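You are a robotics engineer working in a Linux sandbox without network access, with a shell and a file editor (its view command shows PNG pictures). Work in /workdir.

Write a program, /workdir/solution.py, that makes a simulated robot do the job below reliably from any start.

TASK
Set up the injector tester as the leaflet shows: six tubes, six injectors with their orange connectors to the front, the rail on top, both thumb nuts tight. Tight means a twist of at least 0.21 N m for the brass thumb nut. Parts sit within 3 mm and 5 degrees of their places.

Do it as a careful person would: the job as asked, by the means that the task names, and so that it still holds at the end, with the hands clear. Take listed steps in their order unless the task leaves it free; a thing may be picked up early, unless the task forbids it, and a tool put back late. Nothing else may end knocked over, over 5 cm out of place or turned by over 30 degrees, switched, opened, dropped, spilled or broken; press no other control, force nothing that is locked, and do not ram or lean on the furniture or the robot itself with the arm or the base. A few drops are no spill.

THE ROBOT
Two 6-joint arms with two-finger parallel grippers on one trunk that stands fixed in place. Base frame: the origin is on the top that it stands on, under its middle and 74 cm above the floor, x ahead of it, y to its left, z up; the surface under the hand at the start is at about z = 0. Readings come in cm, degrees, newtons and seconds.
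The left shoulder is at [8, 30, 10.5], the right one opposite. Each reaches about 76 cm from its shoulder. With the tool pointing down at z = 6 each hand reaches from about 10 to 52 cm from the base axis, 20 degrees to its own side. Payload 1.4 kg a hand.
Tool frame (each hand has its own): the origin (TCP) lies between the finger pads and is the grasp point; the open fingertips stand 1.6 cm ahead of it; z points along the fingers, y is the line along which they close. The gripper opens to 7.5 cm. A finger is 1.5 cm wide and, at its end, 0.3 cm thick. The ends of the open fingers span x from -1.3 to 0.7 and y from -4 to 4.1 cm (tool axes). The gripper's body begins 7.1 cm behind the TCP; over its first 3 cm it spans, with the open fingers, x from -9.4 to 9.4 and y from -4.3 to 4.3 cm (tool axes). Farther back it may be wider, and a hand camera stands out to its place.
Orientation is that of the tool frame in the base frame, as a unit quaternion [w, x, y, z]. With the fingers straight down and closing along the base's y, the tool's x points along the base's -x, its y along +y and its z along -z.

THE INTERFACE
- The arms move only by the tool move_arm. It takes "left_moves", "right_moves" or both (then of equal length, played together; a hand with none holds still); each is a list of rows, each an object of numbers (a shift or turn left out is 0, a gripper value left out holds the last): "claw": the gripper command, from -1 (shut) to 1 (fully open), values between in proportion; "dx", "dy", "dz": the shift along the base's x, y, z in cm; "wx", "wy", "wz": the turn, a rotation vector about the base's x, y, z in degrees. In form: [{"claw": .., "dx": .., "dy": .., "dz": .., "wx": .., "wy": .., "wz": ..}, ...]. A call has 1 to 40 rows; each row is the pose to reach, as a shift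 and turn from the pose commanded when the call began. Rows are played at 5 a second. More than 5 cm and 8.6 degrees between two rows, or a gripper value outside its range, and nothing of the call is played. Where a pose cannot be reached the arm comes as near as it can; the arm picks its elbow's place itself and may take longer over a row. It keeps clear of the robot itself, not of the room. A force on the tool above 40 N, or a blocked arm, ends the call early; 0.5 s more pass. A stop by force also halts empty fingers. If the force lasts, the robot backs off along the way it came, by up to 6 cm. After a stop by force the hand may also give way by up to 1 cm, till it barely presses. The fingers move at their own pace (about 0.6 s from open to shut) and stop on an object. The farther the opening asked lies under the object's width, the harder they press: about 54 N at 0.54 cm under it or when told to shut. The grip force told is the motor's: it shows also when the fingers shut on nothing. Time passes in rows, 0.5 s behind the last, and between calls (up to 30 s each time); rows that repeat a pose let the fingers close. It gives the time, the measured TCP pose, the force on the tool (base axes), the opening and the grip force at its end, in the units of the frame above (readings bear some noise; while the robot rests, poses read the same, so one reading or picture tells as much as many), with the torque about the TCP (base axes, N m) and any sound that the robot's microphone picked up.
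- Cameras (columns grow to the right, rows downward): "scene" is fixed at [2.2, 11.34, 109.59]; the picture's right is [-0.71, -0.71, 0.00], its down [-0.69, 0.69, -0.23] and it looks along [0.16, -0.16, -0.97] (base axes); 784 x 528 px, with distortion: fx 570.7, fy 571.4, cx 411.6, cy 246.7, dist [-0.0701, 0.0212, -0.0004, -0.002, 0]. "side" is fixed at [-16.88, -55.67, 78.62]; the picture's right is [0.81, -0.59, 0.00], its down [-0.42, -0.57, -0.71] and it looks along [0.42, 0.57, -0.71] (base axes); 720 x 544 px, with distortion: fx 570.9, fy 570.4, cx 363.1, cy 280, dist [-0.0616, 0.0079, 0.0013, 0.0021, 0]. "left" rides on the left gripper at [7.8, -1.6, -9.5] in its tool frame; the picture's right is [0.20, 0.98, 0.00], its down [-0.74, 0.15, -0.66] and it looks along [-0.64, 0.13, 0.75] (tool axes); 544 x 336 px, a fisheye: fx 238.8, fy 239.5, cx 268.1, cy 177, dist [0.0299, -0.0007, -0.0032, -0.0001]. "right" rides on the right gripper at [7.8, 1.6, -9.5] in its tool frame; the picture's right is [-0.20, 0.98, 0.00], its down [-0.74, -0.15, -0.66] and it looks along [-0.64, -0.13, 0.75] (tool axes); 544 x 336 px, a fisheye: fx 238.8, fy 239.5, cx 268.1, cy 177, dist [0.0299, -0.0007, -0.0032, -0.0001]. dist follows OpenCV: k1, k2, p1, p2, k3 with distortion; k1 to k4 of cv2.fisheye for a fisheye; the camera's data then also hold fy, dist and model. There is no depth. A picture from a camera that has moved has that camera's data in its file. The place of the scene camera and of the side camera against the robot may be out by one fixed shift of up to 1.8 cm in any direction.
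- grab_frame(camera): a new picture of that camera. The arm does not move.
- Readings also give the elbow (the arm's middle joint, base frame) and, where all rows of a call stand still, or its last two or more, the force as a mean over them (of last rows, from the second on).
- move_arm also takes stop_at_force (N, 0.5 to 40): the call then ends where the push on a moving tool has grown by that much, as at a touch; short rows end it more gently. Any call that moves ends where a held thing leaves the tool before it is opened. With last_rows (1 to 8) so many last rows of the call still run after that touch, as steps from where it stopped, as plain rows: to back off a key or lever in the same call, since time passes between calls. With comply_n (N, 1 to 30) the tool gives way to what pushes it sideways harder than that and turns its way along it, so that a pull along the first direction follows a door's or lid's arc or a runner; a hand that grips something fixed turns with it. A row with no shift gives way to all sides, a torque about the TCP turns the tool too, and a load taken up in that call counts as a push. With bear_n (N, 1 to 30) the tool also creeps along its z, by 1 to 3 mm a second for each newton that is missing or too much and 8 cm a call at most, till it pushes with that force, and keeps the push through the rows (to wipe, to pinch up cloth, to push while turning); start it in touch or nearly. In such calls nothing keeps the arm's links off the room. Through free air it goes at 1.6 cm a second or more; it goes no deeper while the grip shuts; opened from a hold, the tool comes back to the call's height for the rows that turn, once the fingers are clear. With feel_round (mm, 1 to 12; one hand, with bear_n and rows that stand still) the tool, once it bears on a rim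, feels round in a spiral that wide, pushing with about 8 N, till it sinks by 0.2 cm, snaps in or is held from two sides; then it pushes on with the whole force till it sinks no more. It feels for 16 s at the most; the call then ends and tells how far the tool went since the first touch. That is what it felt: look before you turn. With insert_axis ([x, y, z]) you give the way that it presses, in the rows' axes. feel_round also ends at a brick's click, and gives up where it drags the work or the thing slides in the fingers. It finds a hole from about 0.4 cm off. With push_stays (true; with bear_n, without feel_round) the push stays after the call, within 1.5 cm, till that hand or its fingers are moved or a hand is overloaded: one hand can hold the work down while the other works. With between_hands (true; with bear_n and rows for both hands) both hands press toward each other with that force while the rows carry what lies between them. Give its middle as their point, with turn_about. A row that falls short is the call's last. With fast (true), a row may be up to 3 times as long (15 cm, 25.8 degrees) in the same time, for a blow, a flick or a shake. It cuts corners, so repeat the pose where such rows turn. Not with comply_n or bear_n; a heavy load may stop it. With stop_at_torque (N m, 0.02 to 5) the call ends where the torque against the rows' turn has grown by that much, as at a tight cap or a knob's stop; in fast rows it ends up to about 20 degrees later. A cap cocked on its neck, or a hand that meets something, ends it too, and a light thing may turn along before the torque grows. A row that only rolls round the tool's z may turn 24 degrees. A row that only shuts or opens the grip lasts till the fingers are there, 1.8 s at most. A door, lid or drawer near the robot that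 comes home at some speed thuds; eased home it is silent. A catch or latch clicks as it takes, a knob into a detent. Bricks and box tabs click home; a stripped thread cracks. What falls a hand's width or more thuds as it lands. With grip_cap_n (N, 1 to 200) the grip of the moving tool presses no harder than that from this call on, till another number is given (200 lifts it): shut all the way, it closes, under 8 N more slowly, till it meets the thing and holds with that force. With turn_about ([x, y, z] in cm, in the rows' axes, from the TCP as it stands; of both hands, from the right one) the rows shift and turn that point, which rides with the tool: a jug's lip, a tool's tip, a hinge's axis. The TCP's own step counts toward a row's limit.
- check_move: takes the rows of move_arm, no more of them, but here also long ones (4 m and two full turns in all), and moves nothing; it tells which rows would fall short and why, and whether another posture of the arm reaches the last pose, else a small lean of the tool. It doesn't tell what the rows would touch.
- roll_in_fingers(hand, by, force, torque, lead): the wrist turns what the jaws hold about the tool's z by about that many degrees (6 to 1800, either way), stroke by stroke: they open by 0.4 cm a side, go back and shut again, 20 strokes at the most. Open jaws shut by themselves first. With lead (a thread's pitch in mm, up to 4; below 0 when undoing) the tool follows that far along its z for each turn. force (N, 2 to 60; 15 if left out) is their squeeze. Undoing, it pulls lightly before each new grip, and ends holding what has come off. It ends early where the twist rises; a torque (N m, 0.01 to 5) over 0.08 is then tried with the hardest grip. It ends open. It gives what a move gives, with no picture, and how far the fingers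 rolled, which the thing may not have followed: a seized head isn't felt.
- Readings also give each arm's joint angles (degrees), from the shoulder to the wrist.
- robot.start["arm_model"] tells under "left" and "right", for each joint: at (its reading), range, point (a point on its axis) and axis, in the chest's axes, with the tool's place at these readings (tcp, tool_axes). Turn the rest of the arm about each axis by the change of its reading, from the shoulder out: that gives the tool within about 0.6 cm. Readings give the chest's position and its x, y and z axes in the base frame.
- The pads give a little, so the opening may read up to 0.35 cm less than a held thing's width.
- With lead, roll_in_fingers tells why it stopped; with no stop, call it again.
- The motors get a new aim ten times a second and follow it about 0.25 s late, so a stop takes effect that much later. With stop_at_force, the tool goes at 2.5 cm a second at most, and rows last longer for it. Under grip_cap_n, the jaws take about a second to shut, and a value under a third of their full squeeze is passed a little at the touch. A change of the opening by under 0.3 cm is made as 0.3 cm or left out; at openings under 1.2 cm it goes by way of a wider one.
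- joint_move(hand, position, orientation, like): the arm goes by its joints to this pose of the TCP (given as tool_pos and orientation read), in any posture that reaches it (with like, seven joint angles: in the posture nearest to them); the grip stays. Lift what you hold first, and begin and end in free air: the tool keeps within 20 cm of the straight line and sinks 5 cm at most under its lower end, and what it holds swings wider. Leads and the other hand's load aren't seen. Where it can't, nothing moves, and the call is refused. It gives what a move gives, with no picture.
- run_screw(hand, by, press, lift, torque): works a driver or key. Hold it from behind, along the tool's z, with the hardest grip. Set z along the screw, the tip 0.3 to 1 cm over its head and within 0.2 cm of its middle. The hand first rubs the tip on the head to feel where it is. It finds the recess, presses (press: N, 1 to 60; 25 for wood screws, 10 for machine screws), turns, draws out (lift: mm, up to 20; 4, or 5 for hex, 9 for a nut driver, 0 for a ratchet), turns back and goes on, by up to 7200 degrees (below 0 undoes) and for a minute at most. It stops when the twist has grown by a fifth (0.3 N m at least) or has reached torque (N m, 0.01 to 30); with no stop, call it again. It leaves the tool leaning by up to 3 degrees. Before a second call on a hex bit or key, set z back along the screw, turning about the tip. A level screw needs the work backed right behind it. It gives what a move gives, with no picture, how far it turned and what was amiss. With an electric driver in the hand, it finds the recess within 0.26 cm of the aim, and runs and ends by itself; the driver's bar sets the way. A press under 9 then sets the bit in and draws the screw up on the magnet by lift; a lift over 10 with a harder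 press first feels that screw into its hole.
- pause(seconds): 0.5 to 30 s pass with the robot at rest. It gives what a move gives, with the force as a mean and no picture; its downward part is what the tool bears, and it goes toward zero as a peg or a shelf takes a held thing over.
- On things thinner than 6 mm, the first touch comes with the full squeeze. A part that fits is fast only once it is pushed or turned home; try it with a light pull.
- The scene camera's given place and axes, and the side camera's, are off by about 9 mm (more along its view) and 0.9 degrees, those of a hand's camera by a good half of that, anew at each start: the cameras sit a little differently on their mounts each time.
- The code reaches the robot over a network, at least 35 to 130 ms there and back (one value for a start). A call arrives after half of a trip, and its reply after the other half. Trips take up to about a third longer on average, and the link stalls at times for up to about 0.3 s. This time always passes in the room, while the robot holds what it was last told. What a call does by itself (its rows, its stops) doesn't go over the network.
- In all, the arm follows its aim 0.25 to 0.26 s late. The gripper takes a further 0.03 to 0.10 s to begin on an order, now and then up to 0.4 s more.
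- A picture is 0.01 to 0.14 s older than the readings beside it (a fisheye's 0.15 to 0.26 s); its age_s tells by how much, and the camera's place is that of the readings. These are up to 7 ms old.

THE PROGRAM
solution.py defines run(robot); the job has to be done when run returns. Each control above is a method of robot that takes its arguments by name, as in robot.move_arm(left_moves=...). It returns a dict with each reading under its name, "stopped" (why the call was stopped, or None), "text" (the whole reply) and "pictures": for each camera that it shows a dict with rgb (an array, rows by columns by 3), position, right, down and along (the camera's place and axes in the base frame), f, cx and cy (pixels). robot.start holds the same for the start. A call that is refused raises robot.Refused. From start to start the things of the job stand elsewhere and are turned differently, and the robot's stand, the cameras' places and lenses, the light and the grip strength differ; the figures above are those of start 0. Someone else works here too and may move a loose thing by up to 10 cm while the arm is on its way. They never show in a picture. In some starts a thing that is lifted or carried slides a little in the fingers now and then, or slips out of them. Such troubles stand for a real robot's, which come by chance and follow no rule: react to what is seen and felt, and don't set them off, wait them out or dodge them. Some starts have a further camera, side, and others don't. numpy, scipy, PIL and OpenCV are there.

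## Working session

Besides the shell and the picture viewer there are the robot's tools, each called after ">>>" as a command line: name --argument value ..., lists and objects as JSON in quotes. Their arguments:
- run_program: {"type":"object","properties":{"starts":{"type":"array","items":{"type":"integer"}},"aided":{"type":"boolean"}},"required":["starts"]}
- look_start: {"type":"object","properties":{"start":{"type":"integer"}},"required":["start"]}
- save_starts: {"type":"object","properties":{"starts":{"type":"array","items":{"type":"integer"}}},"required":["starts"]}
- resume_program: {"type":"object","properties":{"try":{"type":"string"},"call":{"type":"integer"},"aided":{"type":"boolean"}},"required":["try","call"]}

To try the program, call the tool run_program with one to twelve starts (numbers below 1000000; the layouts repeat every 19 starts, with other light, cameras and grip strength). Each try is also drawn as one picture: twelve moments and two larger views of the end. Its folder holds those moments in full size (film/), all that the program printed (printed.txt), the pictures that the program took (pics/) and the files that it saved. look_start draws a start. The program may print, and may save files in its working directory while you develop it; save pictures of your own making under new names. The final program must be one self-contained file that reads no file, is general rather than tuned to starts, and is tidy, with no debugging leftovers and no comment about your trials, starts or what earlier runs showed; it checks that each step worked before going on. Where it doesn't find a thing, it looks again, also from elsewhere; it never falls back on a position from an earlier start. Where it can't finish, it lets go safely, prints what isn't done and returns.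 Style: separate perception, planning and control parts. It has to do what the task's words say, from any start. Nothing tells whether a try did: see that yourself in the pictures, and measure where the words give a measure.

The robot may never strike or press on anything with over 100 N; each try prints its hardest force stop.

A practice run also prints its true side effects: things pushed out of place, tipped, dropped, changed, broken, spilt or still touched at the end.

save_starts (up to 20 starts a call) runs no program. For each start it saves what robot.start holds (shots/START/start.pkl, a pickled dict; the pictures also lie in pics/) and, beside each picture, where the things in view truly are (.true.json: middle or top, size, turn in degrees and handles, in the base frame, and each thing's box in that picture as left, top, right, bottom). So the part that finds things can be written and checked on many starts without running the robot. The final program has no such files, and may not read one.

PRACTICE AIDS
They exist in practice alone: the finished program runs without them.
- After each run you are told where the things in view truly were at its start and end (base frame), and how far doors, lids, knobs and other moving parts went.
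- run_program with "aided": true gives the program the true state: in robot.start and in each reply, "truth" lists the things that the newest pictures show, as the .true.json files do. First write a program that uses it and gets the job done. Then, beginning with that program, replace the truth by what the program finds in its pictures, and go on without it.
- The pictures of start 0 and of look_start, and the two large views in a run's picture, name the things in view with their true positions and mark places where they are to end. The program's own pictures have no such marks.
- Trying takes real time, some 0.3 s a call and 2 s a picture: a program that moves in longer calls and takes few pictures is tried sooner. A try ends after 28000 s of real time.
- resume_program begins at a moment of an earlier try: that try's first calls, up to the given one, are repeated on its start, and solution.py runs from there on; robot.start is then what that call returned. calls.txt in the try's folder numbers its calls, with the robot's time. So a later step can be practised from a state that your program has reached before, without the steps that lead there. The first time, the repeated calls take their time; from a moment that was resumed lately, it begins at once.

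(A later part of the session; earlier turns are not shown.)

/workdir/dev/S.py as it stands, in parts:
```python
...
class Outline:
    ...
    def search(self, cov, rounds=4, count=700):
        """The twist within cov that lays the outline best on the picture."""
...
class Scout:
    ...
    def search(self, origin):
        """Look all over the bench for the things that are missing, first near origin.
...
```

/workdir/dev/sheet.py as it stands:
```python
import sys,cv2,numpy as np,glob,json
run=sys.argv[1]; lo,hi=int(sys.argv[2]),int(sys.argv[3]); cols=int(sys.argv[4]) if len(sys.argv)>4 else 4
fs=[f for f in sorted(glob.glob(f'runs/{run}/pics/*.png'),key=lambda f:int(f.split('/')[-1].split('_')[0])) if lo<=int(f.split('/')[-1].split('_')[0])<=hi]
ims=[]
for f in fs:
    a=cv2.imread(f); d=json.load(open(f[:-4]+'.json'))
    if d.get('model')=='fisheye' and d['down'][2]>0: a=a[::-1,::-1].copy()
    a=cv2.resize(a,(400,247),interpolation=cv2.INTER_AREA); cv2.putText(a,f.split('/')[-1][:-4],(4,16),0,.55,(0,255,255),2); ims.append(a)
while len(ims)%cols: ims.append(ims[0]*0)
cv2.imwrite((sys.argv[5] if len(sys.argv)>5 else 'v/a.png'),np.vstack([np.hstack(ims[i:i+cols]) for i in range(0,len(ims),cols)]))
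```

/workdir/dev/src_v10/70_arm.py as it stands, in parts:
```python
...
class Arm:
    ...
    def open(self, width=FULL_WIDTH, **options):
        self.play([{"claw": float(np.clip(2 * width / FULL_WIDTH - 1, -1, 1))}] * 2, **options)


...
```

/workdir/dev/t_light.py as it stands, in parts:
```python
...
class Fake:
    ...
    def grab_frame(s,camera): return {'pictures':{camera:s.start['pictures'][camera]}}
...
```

View /workdir/v/b.png

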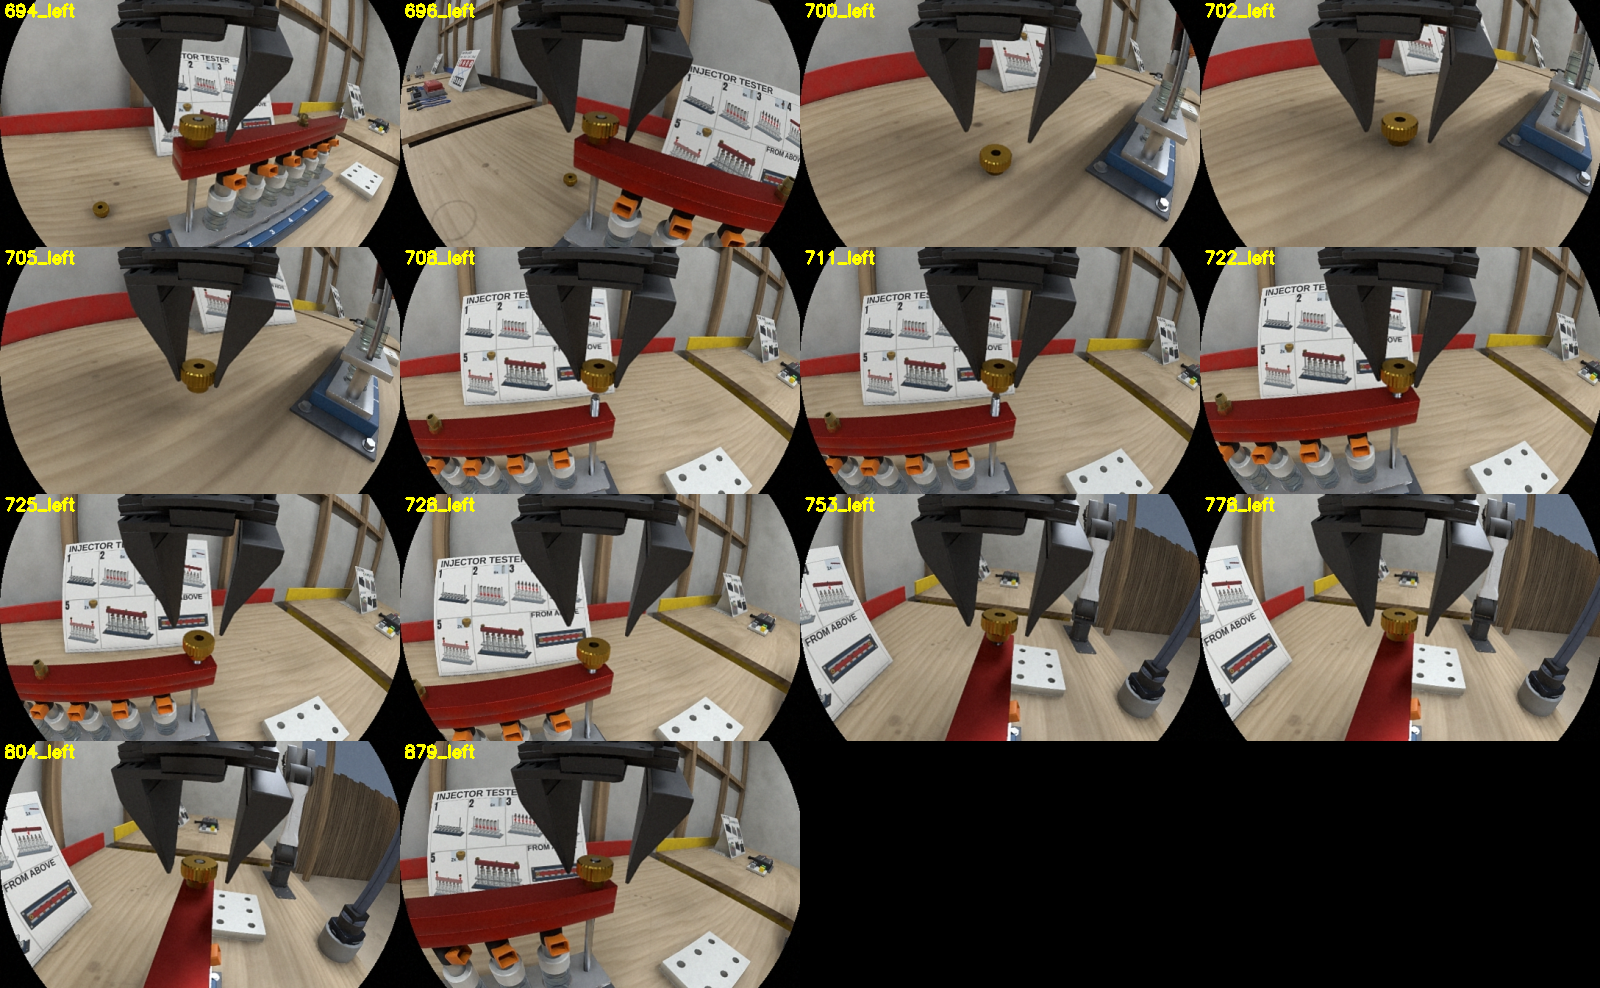

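```bash
cd /workdir; for n in 728 753 778 804 879; do cat runs/041_start408/pics/${n}_left.json | cut -c1-160; echo; done; sed -n '/^class Stroke/,/^PINCHES/p' dev/src/62_grasp.py; grep -n "PINCHES = " -A2 dev/src/62_grasp.py; sed -n '/^def plan_strokes/,/^def /p' dev/src/62_grasp.py | head -5; ls runs/041_start407/pics/*.png | xargs -n1 basename | sort -n | tr '\n' ' ' | tail -c 1100
```

```text
{"position": [20.85, 15.35, 28.68], "right": [0.4653, 0.8809, -0.0875], "down": [0.3044, -0.0664, 0.9502], "along": [0.8312, -0.4688, -0.2991], "f": 238.8, "cx"

{"position": [30.72, 21.52, 25.99], "right": [0.9923, 0.1032, -0.0685], "down": [0.0997, -0.3358, 0.9367], "along": [0.0737, -0.9363, -0.3435], "f": 238.8, "cx"

{"position": [30.76, 21.51, 25.74], "right": [0.9933, 0.0949, -0.0662], "down": [0.0946, -0.336, 0.9371], "along": [0.0667, -0.9371, -0.3426], "f": 238.8, "cx":

{"position": [30.74, 21.49, 25.58], "right": [0.9933, 0.0951, -0.0667], "down": [0.0952, -0.3375, 0.9365], "along": [0.0666, -0.9365, -0.3443], "f": 238.8, "cx"

{"position": [21.01, 15.41, 25.16], "right": [0.4832, 0.8707, -0.0915], "down": [0.3089, -0.0719, 0.9484], "along": [0.8192, -0.4865, -0.3037], "f": 238.8, "cx"

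class Stroke:
    """How one hand turns a nut: tilted, and clockwise about the stud through some headings.

    The wrist cannot point the tool straight down as high as the nuts sit, so it cannot simply roll.
    """

    def __init__(self, hand, tilt, headings):
        self.hand, self.tilt, self.headings = hand, tilt, headings
        self.angle = headings[0] - headings[-1]
        self.merit = self.angle - 1.2 * tilt

    def tools(self, nut):
        """The tool's poses from the stroke's start to its end."""
        return [nut @ NUT_RIM.tool(heading, self.tilt) for heading in self.headings]


def plan_strokes(space, highest, lowest):
    """The free strokes of one arm for a nut on its way between two poses."""
    for tilt in DEG * np.arange(24, 49, 6):
        def is_free(heading):
            tools = [nut @ NUT_RIM.tool(heading, tilt) for nut in (highest, lowest)]
            return all(space.slack(tool) > 4 and space.gap(tool) > 0.1 and space.gap(shifted(tool, 0.8 * UP)) > 0.8
                       for tool in tools)

        for free, run in itertools.groupby(DEG * np.arange(176, -180, -4), is_free):
            headings = np.array(list(run))
            if free and len(headings) > 8:
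                yield Stroke(space.hand, tilt, headings)


# Tool poses in an injector's frame with the fingertips beside its connector. The flatter ones get farther
# under the rail.
PINCHES = [tool_pose([x, 0, z], 0, tilt * DEG) @ make_pose([0, 0, -1.6])
154:PINCHES = [tool_pose([x, 0, z], 0, tilt * DEG) @ make_pose([0, 0, -1.6])
155-           for tilt, x, z in ((75, -1.2, 3.9), (67, -1.35, 3.9), (60, -1.55, 3.9), (52, -1.75, 3.8), (45, -2.0, 3.7))]
156-PINCH_BACK = make_pose([0, 0, -2.5])
def plan_strokes(space, highest, lowest):
    """The free strokes of one arm for a nut on its way between two poses."""
    for tilt in DEG * np.arange(24, 49, 6):
        def is_free(heading):
            tools = [nut @ NUT_RIM.tool(heading, tilt) for nut in (highest, lowest)]
8_right.png 641_right.png 651_right.png 654_right.png 661_left.png 669_right.png 674_right.png 676_right.png 678_right.png 682_right.png 686_right.png 687_left.png 692_right.png 693_left.png 698_right.png 699_left.png 704_right.png 705_left.png 721_right.png 722_left.png 725_right.png 730_left.png 733_left.png 739_left.png 742_left.png 748_left.png 751_left.png 757_left.png 765_right.png 771_right.png 774_right.png 780_right.png 789_left.png 797_left.png 801_left.png 803_left.png 804_left.png 807_left.png 810_left.png 813_left.png 822_left.png 825_left.png 828_left.png 853_left.png 876_left.png 898_left.png 900_left.png 907_right.png 909_right.png 911_right.png 917_right.png 920_right.png 922_right.png 931_right.png 934_right.png 937_right.png 962_right.png 984_right.png 1007_right.png 1099_right.png 1106_left.png 1177_left.png 1181_left.png 1190_left.png 1193_left.png 1201_left.png 1204_left.png 1212_left.png 1220_right.png 1227_right.png 1233_right.png 1240_right.png 1243_right.png 1248_right.png 1256_left.png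 1264_left.png 1271_right.png 1308_right.png 1316_left.png 1370_left.png 
```

```bash
cd /workdir; cat dev/src/25_models.py | sed -n 1,140p
```

```text
FINGER_SECTIONS = np.array([
    [[-0.52, 0.01, 1.58], [0.59, 0.01, 1.59], [0.63, 0.28, 1.60], [-0.45, 0.28, 1.60]],
    [[-2.44, 0.05, -0.63], [0.71, 0.04, -0.83], [0.67, 0.75, -1.17], [-2.80, 0.71, -1.00]],
    [[-6.53, 0.35, -5.17], [0.55, 0.33, -5.25], [0.65, 2.53, -5.38], [-6.50, 2.54, -5.20]]])


@functools.lru_cache(maxsize=None)
def gripper_shape(hand, width):
    """The fingers at an opening, their slide and the gripper's body, in the tool frame."""
    side, half, shape = SIDE[hand], width / 2, []
    for way, root in ((side, -6.87), (-side, -6.15)):
        sections = np.array([*FINGER_SECTIONS, FINGER_SECTIONS[2] * [1, 1, 0] + [0, 0, root]])
        sections = (sections + [0, half, 0]) * [1, way, 1]
        shape += [Solid(a, b, "black", 0.2) for a, b in zip(sections, sections[1:])]
        shape.append(Solid(*[rectangle(-9.5, -6.5, way * (half + 0.3), way * (half + 2.55), z) for z in (-5.25, root)]))
    slide = [rectangle(-1, 0.75, side * (half - 3.54), side * (half + 1), z) for z in (-6.39, -7.2)]
    housing = [rectangle(-9.4, 0.75, -max(half + 2, 4.6), max(half + 2, 4.6), z) for z in (-6.8, -11)]
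    return (*shape, Solid(*slide, "black"), Solid(*housing))


def row_of_balls(start, end, radius, count):
    return np.c_[np.linspace(start, end, count), np.full(count, radius)]


HAND_BALLS = {hand: np.vstack([row_of_balls([-4.4, 0, -11], [-4.4, 0, -19], 3.8, 4),
                               row_of_balls([0, 0, -14.5], [7, -1.5 * SIDE[hand], -13], 1.8, 4),
                               [8.5, -1.75 * SIDE[hand], -10.6, 2.3]]) for hand in HANDS}
# The mast and the arms' feet, with the room that the robot keeps round them.
TRUNK_BALLS = np.vstack([[0, 0, 2, 8], row_of_balls([0, 0, 7], [-12, 0, 50], 4, 12),
                         *[row_of_balls([5, y - 8, 3], [5, y + 8, 3], 6.3, 5) for y in (30, -30)],
                         *[row_of_balls([6, y, 3], [6, y, 8], 7, 2) for y in (30, -30)]])


def arm_balls(hand, joints, tool):
    """Balls (x, y, z, radius) that cover an arm: its foot and upper arm, what lies beyond, and its wide middle."""
    (base, shoulder, elbow, knuckle, wrist, _), axes, _ = arm_chain(hand, joints)
    motor = wrist + 6.5 * SIDE[hand] * axes[4]
    on_hand = HAND_BALLS[hand]
    return (np.vstack([row_of_balls(base * [1, 1, 0], base, 4.5, 4), row_of_balls(shoulder, elbow, 4.2, 9)]),
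            np.vstack([row_of_balls((elbow + knuckle) / 2, knuckle, 4.0, 4), row_of_balls(knuckle, motor, 4.3, 3),
                       np.c_[transform(tool, on_hand[:, :3]), on_hand[:, 3]]]),
            np.vstack([row_of_balls((shoulder + elbow) / 2, elbow, 5.5, 4), [*elbow, 7.5],
                       row_of_balls(elbow, knuckle, np.linspace(6.5, 4.8, 7), 7)]))
```

```bash
cd /workdir; python3 dev/sheet.py 041_start407 750 790 4 v/b.png; python3 dev/sheet.py 041_start407 1000 1380 4 v/a.png; grep -c . runs/041_start407/calls.txt; for r in runs/038_start1103 runs/039_start1103 runs/040_start1103; do ls $r | tr '\n' ' ' | cut -c1-100; echo; grep -h "SPIN\|SHUT" $r/notes.txt | tail -12 | cut -c1-150; done
```

```text
1311
calls.txt film.png fits.pkl notes.txt o0008_survey.jpg o0045_survey.jpg o0049_around.jpg o0051_aroun

[966] SPIN 0 -2.14 0.77 true -4.00
[968] SHUT 1.45 [-0.2  2.   0.5] [ 0.    0.14  0.1  -0.36 -0.09  0.55] 113.00
[971] SPIN 0 -2.80 0.68 true -4.00
[974] SHUT 1.45 [ 1.8  3.2 -0.5] [ 0.08  0.07 -0.03 -0.31 -0.03  0.41] 113.00
[977] SPIN 0 -2.87 0.67 true -4.00
[980] SHUT 1.45 [ 2.7 -0.9  0.1] [ 0.05  0.07  0.02 -0.25 -0.03  0.71] 113.00
[985] SPIN 1 0.70 0.79 true 0.00
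[988] SPIN 2 1.68 0.72 true 1.00
[991] SPIN 3 0.99 0.69 true 1.00
[999] SPIN 4 -0.78 0.70 true 1.00
[1002] SPIN 5 0.44 0.71 true 3.00
calls.txt film.png fits.pkl log.pkl notes.txt o0058_nut.jpg printed.txt solution.py state0000.pkl st

[3] SPIN 0 -2.55 0.75 true -4.00
[6] SHUT 1.45 [1.4 1.7 0. ] [-0.08  0.09 -0.   -0.38 -0.29  0.16] 113.00
[9] SPIN 0 -3.48 0.68 true -4.00
[12] SHUT 1.50 [-1.2  0.3  1.5] [-0.01  0.24  0.09 -0.37 -0.33  0.78] 113.00
[15] SPIN 0 -2.97 0.71 true -4.00
[17] SHUT 1.47 [-0.1  4.   0. ] [-0.13  0.23 -0.02 -0.67 -0.48  0.7 ] 113.00
[22] SPIN 1 0.07 0.78 true 0.00
[25] SPIN 2 1.15 0.72 true 1.00
[28] SPIN 3 0.99 0.77 true 1.00
[36] SPIN 4 -0.91 0.71 true 1.00
[39] SPIN 5 0.50 0.69 true 3.00
calls.txt film film.png fits.pkl log.pkl notes.txt o0008_survey.jpg o0045_survey.jpg o0049_around.jp

[990] SPIN 2 -1.18 0.79 true -1.00
[994] SHUT 1.40 [0.2 1.7 0.2] [-0.03  0.03  0.   -0.21 -0.3   0.18] 105.00
[997] SPIN 2 -0.46 0.77 true 0.00
[1000] SPIN 3 1.16 0.80 true 1.00
[1005] SHUT 1.40 [-3.4 -2.6  1.6] [ 0.13  0.13  0.09 -0.12 -0.33  0.28] 105.00
[1008] SPIN 3 1.17 0.69 true 1.00
[1016] SPIN 4 2.24 0.70 true 4.00
[1020] SHUT 1.40 [-0.4 -3.3  0.1] [ 0.01 -0.03  0.03  0.24  0.05 -0.34] 105.00
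[1023] SPIN 4 0.25 0.72 true 2.00
[1026] SPIN 5 -2.53 0.68 true 0.00
[1030] SHUT 1.40 [-0.7 -3.9  0.6] [ 0.    0.1   0.04  0.21  0.24 -0.07] 105.00
[1033] SPIN 5 -2.41 0.70 true -1.00
```

View /workdir/v/a.png

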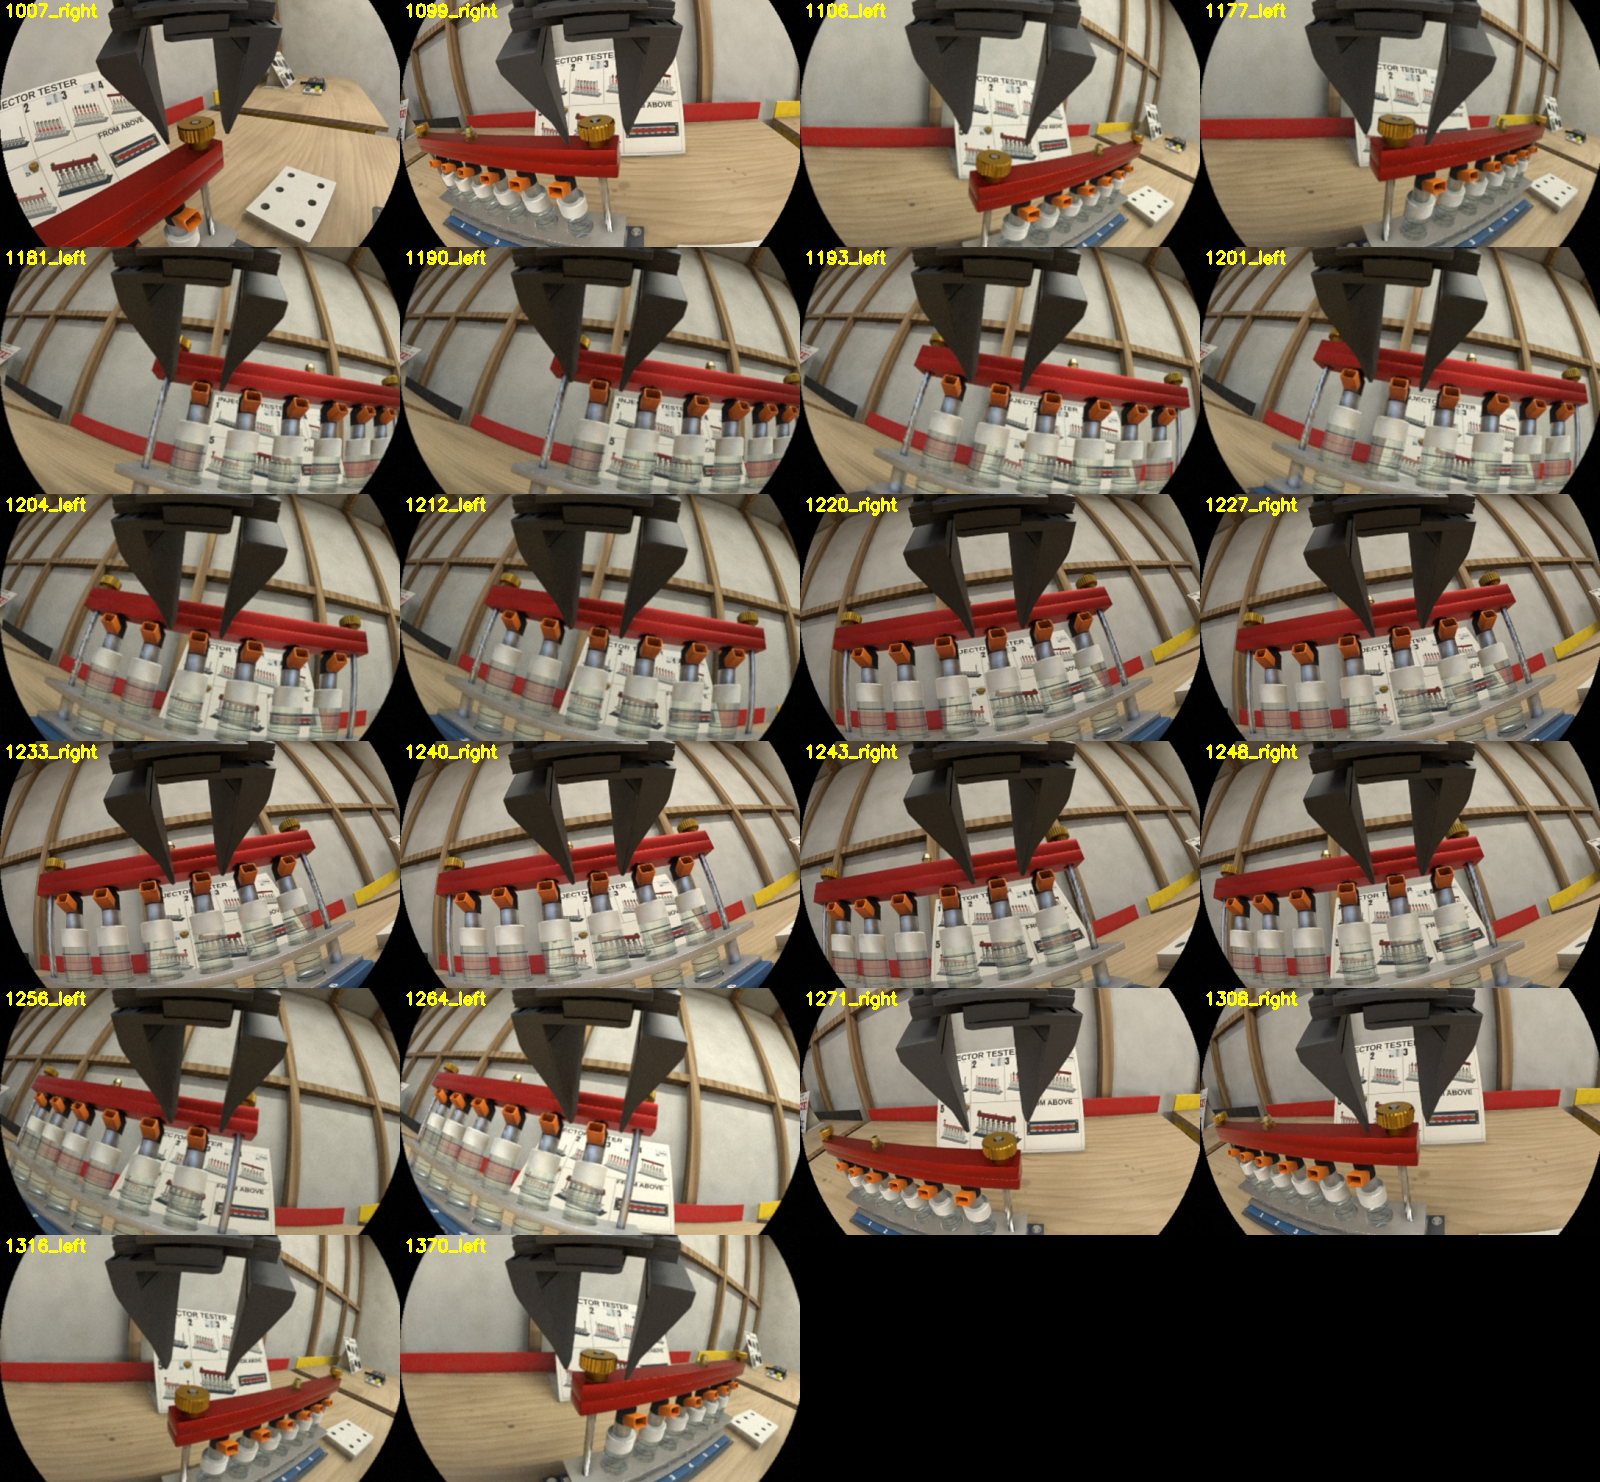

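```bash
cd /workdir; cat > dev/picmap.py <<'EOF'
import sys,glob
run=sys.argv[1]; lo,hi=int(sys.argv[2]),int(sys.argv[3])
ps=sorted((int(f.split('/')[-1].split('_')[0]),f.split('_')[-1][:-4]) for f in glob.glob(f'runs/{run}/pics/*.png'))
ps=[p for p in ps if p[0]>0]
gs=[l.split() for l in open(f'runs/{run}/calls.txt') if 'grab_frame' in l]
print(len(ps),len(gs))
for p,g in zip(ps,gs):
    if lo<=p[0]<=hi: print(p,g[0],g[1],end='; ')
EOF
python3 dev/picmap.py 041_start408 680 940; echo; python3 dev/picmap.py 041_start407 930 1400; echo; cat dev/src/70_arm.py
```

```text
188 188
(684, 'left') 633 1200.7; (694, 'left') 643 1225.2; (696, 'left') 645 1228.5; (700, 'left') 649 1239.2; (702, 'left') 651 1241.0; (705, 'left') 654 1243.9; (708, 'left') 657 1255.6; (711, 'left') 660 1258.1; (722, 'left') 670 1267.6; (725, 'left') 673 1270.6; (728, 'left') 676 1275.2; (753, 'left') 700 1333.9; (778, 'left') 725 1395.2; (804, 'left') 750 1456.1; (879, 'left') 824 1557.5; (884, 'left') 828 1567.5; (933, 'left') 877 1632.0; (937, 'left') 881 1639.6; 
245 245
(931, 'right') 874 2304.2; (934, 'right') 877 2307.1; (937, 'right') 880 2310.9; (962, 'right') 905 2369.4; (984, 'right') 926 2424.8; (1007, 'right') 949 2482.3; (1099, 'right') 1040 2599.0; (1106, 'left') 1047 2628.7; (1177, 'left') 1117 2720.8; (1181, 'left') 1121 2731.4; (1190, 'left') 1130 2740.3; (1193, 'left') 1133 2744.8; (1201, 'left') 1141 2752.8; (1204, 'left') 1144 2757.4; (1212, 'left') 1152 2765.5; (1220, 'right') 1160 2805.3; (1227, 'right') 1167 2812.5; (1233, 'right') 1173 2818.8; (1240, 'right') 1179 2825.1; (1243, 'right') 1182 2829.7; (1248, 'right') 1187 2835.1; (1256, 'left') 1195 2874.2; (1264, 'left') 1203 2882.3; (1271, 'right') 1210 2917.1; (1308, 'right') 1247 2962.9; (1316, 'left') 1254 2993.0; (1370,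 'left') 1308 3064.3; 
# ======================================================================================
# Control: the arms
# ======================================================================================

class Trouble(Exception):
    """A step did not work as planned."""


FULL_WIDTH = 7.5


class Load(Body):
    """A part in the fingers; its pose is given in the tool frame."""

    def __init__(self, hold, pose):
        super().__init__(hold.kind.shape, between_pads(pose), spread(0.1, 1))
        self.kind, self.hand, self.grip = hold.kind, hold.hand, hold.grip

    @property
    def hold(self):
        return Hold(self.kind, self.hand, self.grip, inverse(self.pose))


class Arm:
    """One arm: its readings, its true pose by the calibration, and its moves."""

    def __init__(self, rig, hand):
        self.rig, self.hand = rig, hand
        self.mount = camera_mount(hand)
        self.trim = np.eye(4)
        self.load = None

    def reading(self, name):
        return np.array(self.rig.readings[f"{self.hand}_{name}"], float)

    @property
    def reported(self):
        """The tool's pose as the motors tell it."""
        return make_pose(self.reading("tool_pos"),
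                         Rotation.from_quat(np.roll(self.reading("orientation"), -1)).as_matrix())

    @property
    def joints(self):
        return solve_joints(self.hand, self.reported)

    @property
    def tool(self):
        """The tool's true pose: that of the calibration, trimmed by what the last picture from nearby showed."""
        return self.rig.calibration.tool(self.hand, self.joints) @ self.trim

    @property
    def width(self):
        return float(self.reading("gripper_width"))

    @property
    def holds(self):
        """Whether the fingers still have their load between them."""
        return self.load is not None and self.width > 0.5

    @property
    def force(self):
        return self.reading("wrist_force")

    @property
    def twist(self):
        """Torque about the vertical on the tool, from the part of it that the big joints' friction leaves alone."""
        line = self.reported[:3, :3] @ WRIST_TO_TCP
        return float(self.reading("wrist_torque") @ line / line[2])

    def bodies(self, tool):
        """The gripper and its load at a tool pose."""
        gripper = Body(gripper_shape(self.hand, round(self.width, 1)), tool)
        return [gripper, Body(self.load.shape, tool @ self.load.pose)] if self.load else [gripper]

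    def play(self, rows, **options):
        """One call of move_arm. Returns why it stopped early, or None."""
        self.rig.readings = self.rig.call("move_arm", **{f"{self.hand}_moves": rows}, **options)
        return self.rig.readings["stopped"]

    def aim(self, tool):
        """The pose that the motors have to report for the tool to truly be at a pose."""
        return arm_chain(self.hand, self.rig.calibration.joints(self.hand, tool @ inverse(self.trim)))[2]

    def rows(self, aims):
        """Rows that lead from the reported pose through the aims."""
        start = self.reported
        steps = [np.r_[aim[:3, 3] - start[:3, 3], start[:3, :3] @ twist_between(start, aim)[3:] / DEG]
                 for aim in aims]
        return [dict(zip(("dx", "dy", "dz", "wx", "wy", "wz"), step.tolist())) for step in steps]

    def follow(self, poses, **options):
        """Lead the tool through poses and let it come to rest. Returns why it stopped early, or None."""
        aims = [self.reported]
        for pose in poses:
            aims += straight(aims[-1], self.aim(pose), 3.0, 8.2)
        aims = aims[1:]
        while aims:
            now, aims = straight(self.reported, aims[0], 4.5, 8.0) + aims[1:36], aims[36:]
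            stopped = self.play(self.rows(now if aims else now + now[-1:]), **options)
            miss = twist_between(self.reported, now[-1])
            if stopped or np.linalg.norm(miss[:3]) > 2.0 or np.linalg.norm(miss[3:]) > 6 * DEG:
                return stopped or "the arm fell short"
        return None

    def move(self, poses):
        """Lead the tool through free poses."""
        stopped = self.follow(poses)
        if stopped:
            raise Trouble(f"the {self.hand} arm stopped: {stopped}")

    def move_to(self, pose):
        self.move(straight(self.tool, pose))

    def feel_upward(self):
        """Rise a little by touch, and get off the ends of the joints."""
        joints = self.rig.calibration.joints(self.hand, shifted(self.tool, 2 * UP))
        joints = np.clip(joints, JOINT_RANGE[:, 0] + 5 * DEG, JOINT_RANGE[:, 1] - 5 * DEG)
        self.follow(straight(self.tool, self.rig.calibration.tool(self.hand, joints)), stop_at_force=15)

    def creep(self, tool, sink=0.0, **options):
        """Take most of a short way to a pose, as the joints overshoot it when they break loose, and sink further."""
        near = self.tool @ from_twist(0.7 * twist_between(self.tool, tool))
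        return self.follow(straight(self.tool, shifted(near, -sink * UP), 0.4), **options)

    def settle(self, tool, shift, turn=1.5 * DEG):
        """Creep toward a near pose until the tool is within a shift and a turn of it, or leans on something."""
        least = np.inf
        for _ in range(4):
            miss = (tool[:3, 3] - self.tool[:3, 3]) * [1, 1, 0.6]
            least = min(least, distance := np.linalg.norm(miss))
            near = distance < shift and np.linalg.norm(twist_between(self.tool, tool)[3:]) < turn
            if near or distance > least + 0.3 or self.force @ unit(miss) < -13:
                break
            stopped = self.creep(tool)
            if stopped:
                raise Trouble(f"the {self.hand} arm stopped: {stopped}")

    def open(self, width=FULL_WIDTH, **options):
        self.play([{"claw": float(np.clip(2 * width / FULL_WIDTH - 1, -1, 1))}] * 2, **options)


class Rig:
    """The robot: its two arms, their calibration and its cameras."""

    def __init__(self, robot):
        self.robot, self.readings = robot, robot.start
        self.calibration = Calibration()
        self.arms = {hand: Arm(self, hand) for hand in HANDS}
        self.balances = collections.defaultdict(ColourBalance)

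    def other(self, arm):
        return next(other for other in self.arms.values() if other is not arm)

    def call(self, control, **arguments):
        try:
            return getattr(self.robot, control)(**arguments)
        except self.robot.Refused as refusal:
            raise Trouble(f"{control} was refused: {refusal}") from refusal

    def picture(self, camera, pose=None):
        """A new picture with balanced colours; pose is where the camera truly is, if that is known."""
        picture = Picture(self.call("grab_frame", camera=camera)["pictures"][camera])
        if pose is not None:
            picture.pose = pose
        self.balances[camera].apply(picture, self.calibration.stand[1, 3])
        return picture

    def space(self, arm, obstacles, width=None, load=None):
        """The room that an arm has beside the other one."""
        other = self.other(arm)
        return Space(arm.hand, self.calibration, obstacles + other.bodies(other.tool),
                     berth(other.hand, other.joints, other.tool),
                     arm.width if width is None else width, load)
```

```bash
cd /workdir; cat > solution.py <<'EOF'
def show(robot, tag):
    for cam in ("side", "scene"):
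        try:
            r = robot.grab_frame(camera=cam)
        except robot.Refused:
            continue
        t = r["truth"]
        inj = sorted((x for x in t if x["name"] == "fuel injector"), key=lambda x: -x["centre"][1])
        oth = [x for x in t if "nut" in x["name"] or "rail" in x["name"]]
        print(tag, cam, [x["yaw"] for x in inj], [(x["centre"], x["yaw"], x["tilt"]) for x in oth])
        if len(inj) == 6:
            return t

def run(robot):
    t = show(robot, 0)
    print(t[0])
    for k in range(3):
        robot.pause(seconds=10)
        show(robot, k + 1)
EOF
```

```text
(no output)
```

>>> resume_program --try "041_start408" --call 750 --aided true

```text
start 408: the program ran to its end; ended at 1488 s after 7 calls; force stops 0; side effects: none; picture: runs/042_start408/film.png
truly, at the start (base frame, cm): measuring tube middle [23.6, 47.7, 5.0], turned 67.0 degrees; fuel injector middle [19.7, -4.9, 4.0], turned -93.0 degrees; measuring tube middle [17.3, 57.4, 5.0], turned -103.0 degrees; fuel injector middle [19.4, -9.9, 4.0], turned -93.0 degrees; measuring tube middle [25.4, 57.7, 5.0], turned -148.0 degrees; fuel injector middle [19.1, -14.9, 4.0], turned -93.0 degrees; measuring tube middle [33.1, 49.9, 5.0], turned -101.0 degrees; fuel injector middle [26.2, -5.3, 4.0], turned -93.0 degrees; measuring tube middle [42.9, 56.5, 5.0], turned -1.0 degrees; fuel injector middle [25.9, -10.3, 4.0], turned -93.0 degrees; measuring tube middle [37.1, 65.2, 5.0], turned -85.0 degrees; fuel injector middle [25.6, -15.2, 4.0], turned -93.0 degrees; red fuel rail middle [46.8, 20.9, 2.1], turned -108.0 degrees; brass thumb nut middle [42.2, 51.4, 1.0], turned -125.0 degrees; brass thumb nut middle [40.2, -2.5, 1.0],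 turned -78.0 degrees; injector holder middle [23.2, -10.1, 1.1], turned -93.0 degrees
truly, at the end (base frame, cm): measuring tube middle [31.5, 18.0, 7.0], turned -123.0 degrees; fuel injector middle [30.8, 31.9, 13.8], turned -89.0 degrees; measuring tube middle [31.5, 36.5, 7.0], turned -124.0 degrees; fuel injector middle [30.7, 13.5, 13.8], turned -90.0 degrees; measuring tube middle [31.5, 31.9, 7.0], turned 101.0 degrees; fuel injector middle [30.7, 18.0, 13.8], turned -86.0 degrees; measuring tube middle [31.5, 13.5, 7.0], turned -161.0 degrees; fuel injector middle [30.8, 36.5, 13.8], turned -90.0 degrees; measuring tube middle [31.5, 27.4, 7.0], turned -101.0 degrees; fuel injector middle [30.7, 27.3, 13.8], turned -91.0 degrees; measuring tube middle [31.5, 22.7, 7.0], turned -166.0 degrees; fuel injector middle [30.7, 22.6, 13.8], turned -88.0 degrees; red fuel rail middle [31.5, 25.0, 18.0], turned -90.0 degrees; brass thumb nut middle [31.5, 9.8, 19.6], turned -108.0 degrees; brass thumb nut middle [31.5, 40.2, 19.6], turned 103.0 degrees; injector holder middle [23.2, -10.1, 1.1], turned -94.0 degrees
0 side [-90.0, -89.0, -91.0, -88.0, -86.0, -90.0] [([31.5, 25.0, 18.0], -90.0, 0), ([31.5, 9.8, 19.6], -108.0, 0), ([31.5, 40.2, 19.6], 103.0, 0)]
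{'name': 'measuring tube', 'centre': [31.5, 18.0, 7.0], 'size': [3.0, 3.0, 10.0], 'yaw': -123.0, 'tilt': 0, 'foot_top_z': [2.0, 12.0]}
1 side [-90.0, -89.0, -91.0, -88.0, -86.0, -90.0] [([31.5, 25.0, 18.0], -90.0, 0), ([31.5, 9.8, 19.6], -108.0, 0), ([31.5, 40.2, 19.6], 103.0, 0)]
2 side [-90.0, -89.0, -91.0, -88.0, -86.0, -90.0] [([31.5, 25.0, 18.0], -90.0, 0), ([31.5, 9.8, 19.6], -108.0, 0), ([31.5, 40.2, 19.6], 103.0, 0)]
3 side [-90.0, -89.0, -91.0, -88.0, -86.0, -90.0] [([31.5, 25.0, 18.0], -90.0, 0), ([31.5, 9.8, 19.6], -108.0, 0), ([31.5, 40.2, 19.6], 103.0, 0)]
```

```bash
cd /workdir; awk '$1>=748 && $1<=826 {printf "%s %.1f; ", $1, $2-p} {p=$2}' runs/041_start408/calls.txt
```

```text
748 3.8; 749 1.2; 750 0.1; 751 5.2; 752 1.0; 753 1.2; 754 1.0; 755 1.0; 756 1.4; 757 2.2; 758 1.7; 759 1.0; 760 1.2; 761 1.2; 762 1.0; 763 1.2; 764 1.2; 765 1.0; 766 1.0; 767 1.2; 768 1.2; 769 1.0; 770 1.0; 771 1.2; 772 1.0; 773 1.2; 774 1.6; 775 5.0; 776 1.2; 777 1.2; 778 1.0; 779 1.2; 780 1.0; 781 1.2; 782 1.2; 783 1.1; 784 1.2; 785 1.0; 786 1.2; 787 1.2; 788 1.2; 789 1.2; 790 1.2; 791 1.1; 792 1.0; 793 1.2; 794 5.1; 795 1.0; 796 1.2; 797 1.1; 798 1.3; 799 1.2; 800 1.2; 801 1.3; 802 1.2; 803 1.2; 804 1.2; 805 1.2; 806 3.2; 807 1.0; 808 1.2; 809 1.0; 810 1.2; 811 1.2; 812 1.1; 813 1.0; 814 1.4; 815 2.2; 816 1.0; 817 1.0; 818 1.2; 819 1.0; 820 1.2; 821 1.2; 822 1.2; 823 2.3; 824 0.1; 825 1.8; 826 7.2; 
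```

>>> resume_program --try "041_start408" --call 795 --aided true

```text
start 408: the program ran to its end; ended at 1553 s after 7 calls; force stops 0; side effects: none; picture: runs/043_start408/film.png
truly, at the start (base frame, cm): measuring tube middle [23.6, 47.7, 5.0], turned 67.0 degrees; fuel injector middle [19.7, -4.9, 4.0], turned -93.0 degrees; measuring tube middle [17.3, 57.4, 5.0], turned -103.0 degrees; fuel injector middle [19.4, -9.9, 4.0], turned -93.0 degrees; measuring tube middle [25.4, 57.7, 5.0], turned -148.0 degrees; fuel injector middle [19.1, -14.9, 4.0], turned -93.0 degrees; measuring tube middle [33.1, 49.9, 5.0], turned -101.0 degrees; fuel injector middle [26.2, -5.3, 4.0], turned -93.0 degrees; measuring tube middle [42.9, 56.5, 5.0], turned -1.0 degrees; fuel injector middle [25.9, -10.3, 4.0], turned -93.0 degrees; measuring tube middle [37.1, 65.2, 5.0], turned -85.0 degrees; fuel injector middle [25.6, -15.2, 4.0], turned -93.0 degrees; red fuel rail middle [46.8, 20.9, 2.1], turned -108.0 degrees; brass thumb nut middle [42.2, 51.4, 1.0], turned -125.0 degrees; brass thumb nut middle [40.2, -2.5, 1.0], turned -78.0 degrees; injector holder middle [23.2, -10.1, 1.1], turned -93.0 degrees
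truly, at the end (base frame, cm): measuring tube middle [31.5, 18.0, 7.0], turned -124.0 degrees; fuel injector middle [30.8, 31.9, 13.8], turned -89.0 degrees; measuring tube middle [31.4, 36.5, 7.0], turned -124.0 degrees; fuel injector middle [30.7, 13.5, 13.8], turned -90.0 degrees; measuring tube middle [31.5, 31.9, 7.0], turned 101.0 degrees; fuel injector middle [30.8, 17.8, 13.8], turned -71.0 degrees; measuring tube middle [31.5, 13.5, 7.0], turned -161.0 degrees; fuel injector middle [30.7, 36.4, 13.8], turned -82.0 degrees; measuring tube middle [31.6, 27.3, 7.0], turned -101.0 degrees; fuel injector middle [30.8, 27.4, 13.8], turned -93.0 degrees; measuring tube middle [31.6, 22.6, 7.0], turned -169.0 degrees; fuel injector middle [31.2, 22.0, 13.8], turned -28.0 degrees; red fuel rail middle [31.5, 25.0, 18.0], turned -90.0 degrees; brass thumb nut middle [31.5, 9.8, 19.6], turned 11.0 degrees; brass thumb nut middle [31.5, 40.2, 19.6], turned 103.0 degrees; injector holder middle [23.2, -10.1, 1.1], turned -94.0 degrees
0 side [-82.0, -89.0, -93.0, -34.0, -71.0, -90.0] [([31.5, 25.0, 18.0], -90.0, 0), ([31.5, 9.8, 19.6], 11.0, 0), ([31.5, 40.2, 19.6], 103.0, 0)]
{'name': 'measuring tube', 'centre': [31.5, 18.0, 7.0], 'size': [3.0, 3.0, 10.0], 'yaw': -124.0, 'tilt': 0, 'foot_top_z': [2.0, 12.0]}
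1 side [-82.0, -89.0, -93.0, -28.0, -71.0, -90.0] [([31.5, 25.0, 18.0], -90.0, 0), ([31.5, 9.8, 19.6], 11.0, 0), ([31.5, 40.2, 19.6], 103.0, 0)]
2 side [-82.0, -89.0, -93.0, -28.0, -71.0, -90.0] [([31.5, 25.0, 18.0], -90.0, 0), ([31.5, 9.8, 19.6], 11.0, 0), ([31.5, 40.2, 19.6], 103.0, 0)]
3 side [-82.0, -89.0, -93.0, -28.0, -71.0, -90.0] [([31.5, 25.0, 18.0], -90.0, 0), ([31.5, 9.8, 19.6], 11.0, 0), ([31.5, 40.2, 19.6], 103.0, 0)]
```

```bash
cd /workdir; cat > dev/spinstat.py <<'EOF'
import glob,re,sys
for pre in sys.argv[1:]:
    out=[]
    for f in sorted(glob.glob(f'runs/{pre}_*/notes.txt')):
        L=open(f).read().split('\n')
        k=next((i for i,l in enumerate(L) if '] twists' in l),None)
        if k is None: continue
        first,last={},{}
        for l in L[k:]:
            m=re.search(r'SPIN (\d) (\S+) (\S+) true (\S+)',l)
            if m: first.setdefault(int(m[1]),float(m[4])); last[int(m[1])]=float(m[4])
        out.append(f.split('/')[1][9:]+':'+','.join(f'{s}:{v:.0f}>{last[s]:.0f}' for s,v in first.items() if 4<=abs(v)<89))
    print(pre,' '.join(out))
EOF
python3 dev/spinstat.py 024 025 027 038 040; grep -n "^INJECTOR = " -A14 dev/src/*.py; grep -n "^RAIL = " -B3 -A10 dev/src/*.py | cut -c1-170; grep -n "^SEAT_Z\|^RAIL_TOP\|^STUD_TOP\|^JOINT_RANGE" -A1 dev/src/*.py; grep -n "^def tool_pose" -A8 dev/src/*.py
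```

```text
024 59: 61: 62: 63: 66: 69: 70: 71: 73: 75:
025 76: 77: 78: 80: 83: 84: 85: 90: 91: 93:
027 100: 101: 102: 103: 104: 105: 106: 107: 108: 109: 112: 113:
038 1002: 1004: 1042: 1063: 1065:1:-18>0 1070: 1089: 1094: 1103:0:-4>-4 1104: 1121: 225:
040 1010:3:4>3 1011:0:-8>-2 1014: 1016: 1020: 1021: 1025: 1088: 1103:4:4>2 1150:
dev/src/26_things.py:26:INJECTOR = (drum(0.49, 0, 0.22, "any", top_radius=0.69), drum(0.69, 0.22, 1.6, "any"), Band(0.7, 0.59, 0.82, "green"),
dev/src/26_things.py-27-            drum(0.93, 1.6, 3.2, "any"), drum(0.94, 3.2, 4.79, "black"),
dev/src/26_things.py-28-            drum(0.94, 4.79, 5.39, "black", top_radius=0.54), drum(0.54, 5.39, 5.9, "black"),
dev/src/26_things.py-29-            drum(0.69, 5.9, 6.59, "black"), drum(0.69, 6.59, 6.8, "black", top_radius=0.52), connector())
dev/src/26_things.py-30-RAIL = (block(1.27, 16.74, 0.03, 2.54, "red", 0.35), drum(0.7, 2.54, 3.1), drum(0.55, 3.1, 3.6, "brass", sides=12),
dev/src/26_things.py-31-        drum(0.57, 3.6, 4.1, "brass", top_radius=0.3, sides=12),
dev/src/26_things.py-32-        *[Ring([0, y, 2.54], 0.42, "shade", count=16) for y in STUD_Y])
dev/src/26_things.py-33-NUT = (drum(0.89, 0, 0.88, "brass"), drum(1.39, 0.88, 1.75, "brass"), drum(1.39, 1.75, 1.9, "brass", top_radius=1.22),
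dev/src/26_things.py-34-       Ring([0, 0, 1.87], 0.4, "shade", count=12))
dev/src/26_things.py-35-HOLDER = (block(5.75, 7.5, 0, 2.2, "white"),)
dev/src/26_things.py-36-LEAFLET = (Solid(rectangle(0, 0.4, -21, 21, 0), rectangle(15.1, 15.5, -21, 21, 26.5), "white", 1.0),
dev/src/26_things.py-37-           Solid(rectangle(1, 19.3, -12, 12, 0), rectangle(12, 12.4, -12, 12, 20), None, 2.0))
dev/src/26_things.py-38-
dev/src/26_things.py-39-
dev/src/26_things.py-27-            drum(0.93, 1.6, 3.2, "any"), drum(0.94, 3.2, 4.79, "black"),
dev/src/26_things.py-28-            drum(0.94, 4.79, 5.39, "black", top_radius=0.54), drum(0.54, 5.39, 5.9, "black"),
dev/src/26_things.py-29-            drum(0.69, 5.9, 6.59, "black"), drum(0.69, 6.59, 6.8, "black", top_radius=0.52), connector())
dev/src/26_things.py:30:RAIL = (block(1.27, 16.74, 0.03, 2.54, "red", 0.35), drum(0.7, 2.54, 3.1), drum(0.55, 3.1, 3.6, "brass", sides=12),
dev/src/26_things.py-31-        drum(0.57, 3.6, 4.1, "brass", top_radius=0.3, sides=12),
dev/src/26_things.py-32-        *[Ring([0, y, 2.54], 0.42, "shade", count=16) for y in STUD_Y])
dev/src/26_things.py-33-NUT = (drum(0.89, 0, 0.88, "brass"), drum(1.39, 0.88, 1.75, "brass"), drum(1.39, 1.75, 1.9, "brass", top_radius=1.22),
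dev/src/26_things.py-34-       Ring([0, 0, 1.87], 0.4, "shade", count=12))
dev/src/26_things.py-35-HOLDER = (block(5.75, 7.5, 0, 2.2, "white"),)
dev/src/26_things.py-36-LEAFLET = (Solid(rectangle(0, 0.4, -21, 21, 0), rectangle(15.1, 15.5, -21, 21, 26.5), "white", 1.0),
dev/src/26_things.py-37-           Solid(rectangle(1, 19.3, -12, 12, 0), rectangle(12, 12.4, -12, 12, 20), None, 2.0))
dev/src/26_things.py-38-
dev/src/26_things.py-39-
dev/src/10_kin.py:5:JOINT_RANGE = DEG * np.array([[-148, 173], [-88, 118], [26, 175], [-88, 88], [2, 178], [-118, 118]])
dev/src/10_kin.py-6-SHOULDER_OUT = 2.0
--
dev/src/26_things.py:7:STUD_TOP = 20.5
dev/src/26_things.py-8-
--
dev/src/57_bench.py:5:SEAT_Z = {TUBES: FLOOR_Z, INJECTORS: 10.4, RAILS: 16.0, NUTS: 19.3}
dev/src/57_bench.py:6:RAIL_TOP = 18.58
dev/src/57_bench.py-7-KINDS = (LEAFLETS, HOLDERS, RAILS, TUBES, INJECTORS, NUTS)
dev/src/60_space.py:5:def tool_pose(position, heading, tilt, lean=0.0):
dev/src/60_space.py-6-    """A tool that points down, tilted toward heading and leaning about that direction."""
dev/src/60_space.py-7-    return make_pose(position, rot_z(heading) @ rot_x(lean) @ rot_y(-tilt) @ TOOL_DOWN)
dev/src/60_space.py-8-
dev/src/60_space.py-9-
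dev/src/60_space.py-10-def park_pose(hand):
dev/src/60_space.py-11-    heading = 105 * DEG * SIDE[hand]
dev/src/60_space.py-12-    return tool_pose(arm_base(hand) + rot_z(heading) @ [31, 0, 14.5], heading, 26 * DEG)
dev/src/60_space.py-13-
```

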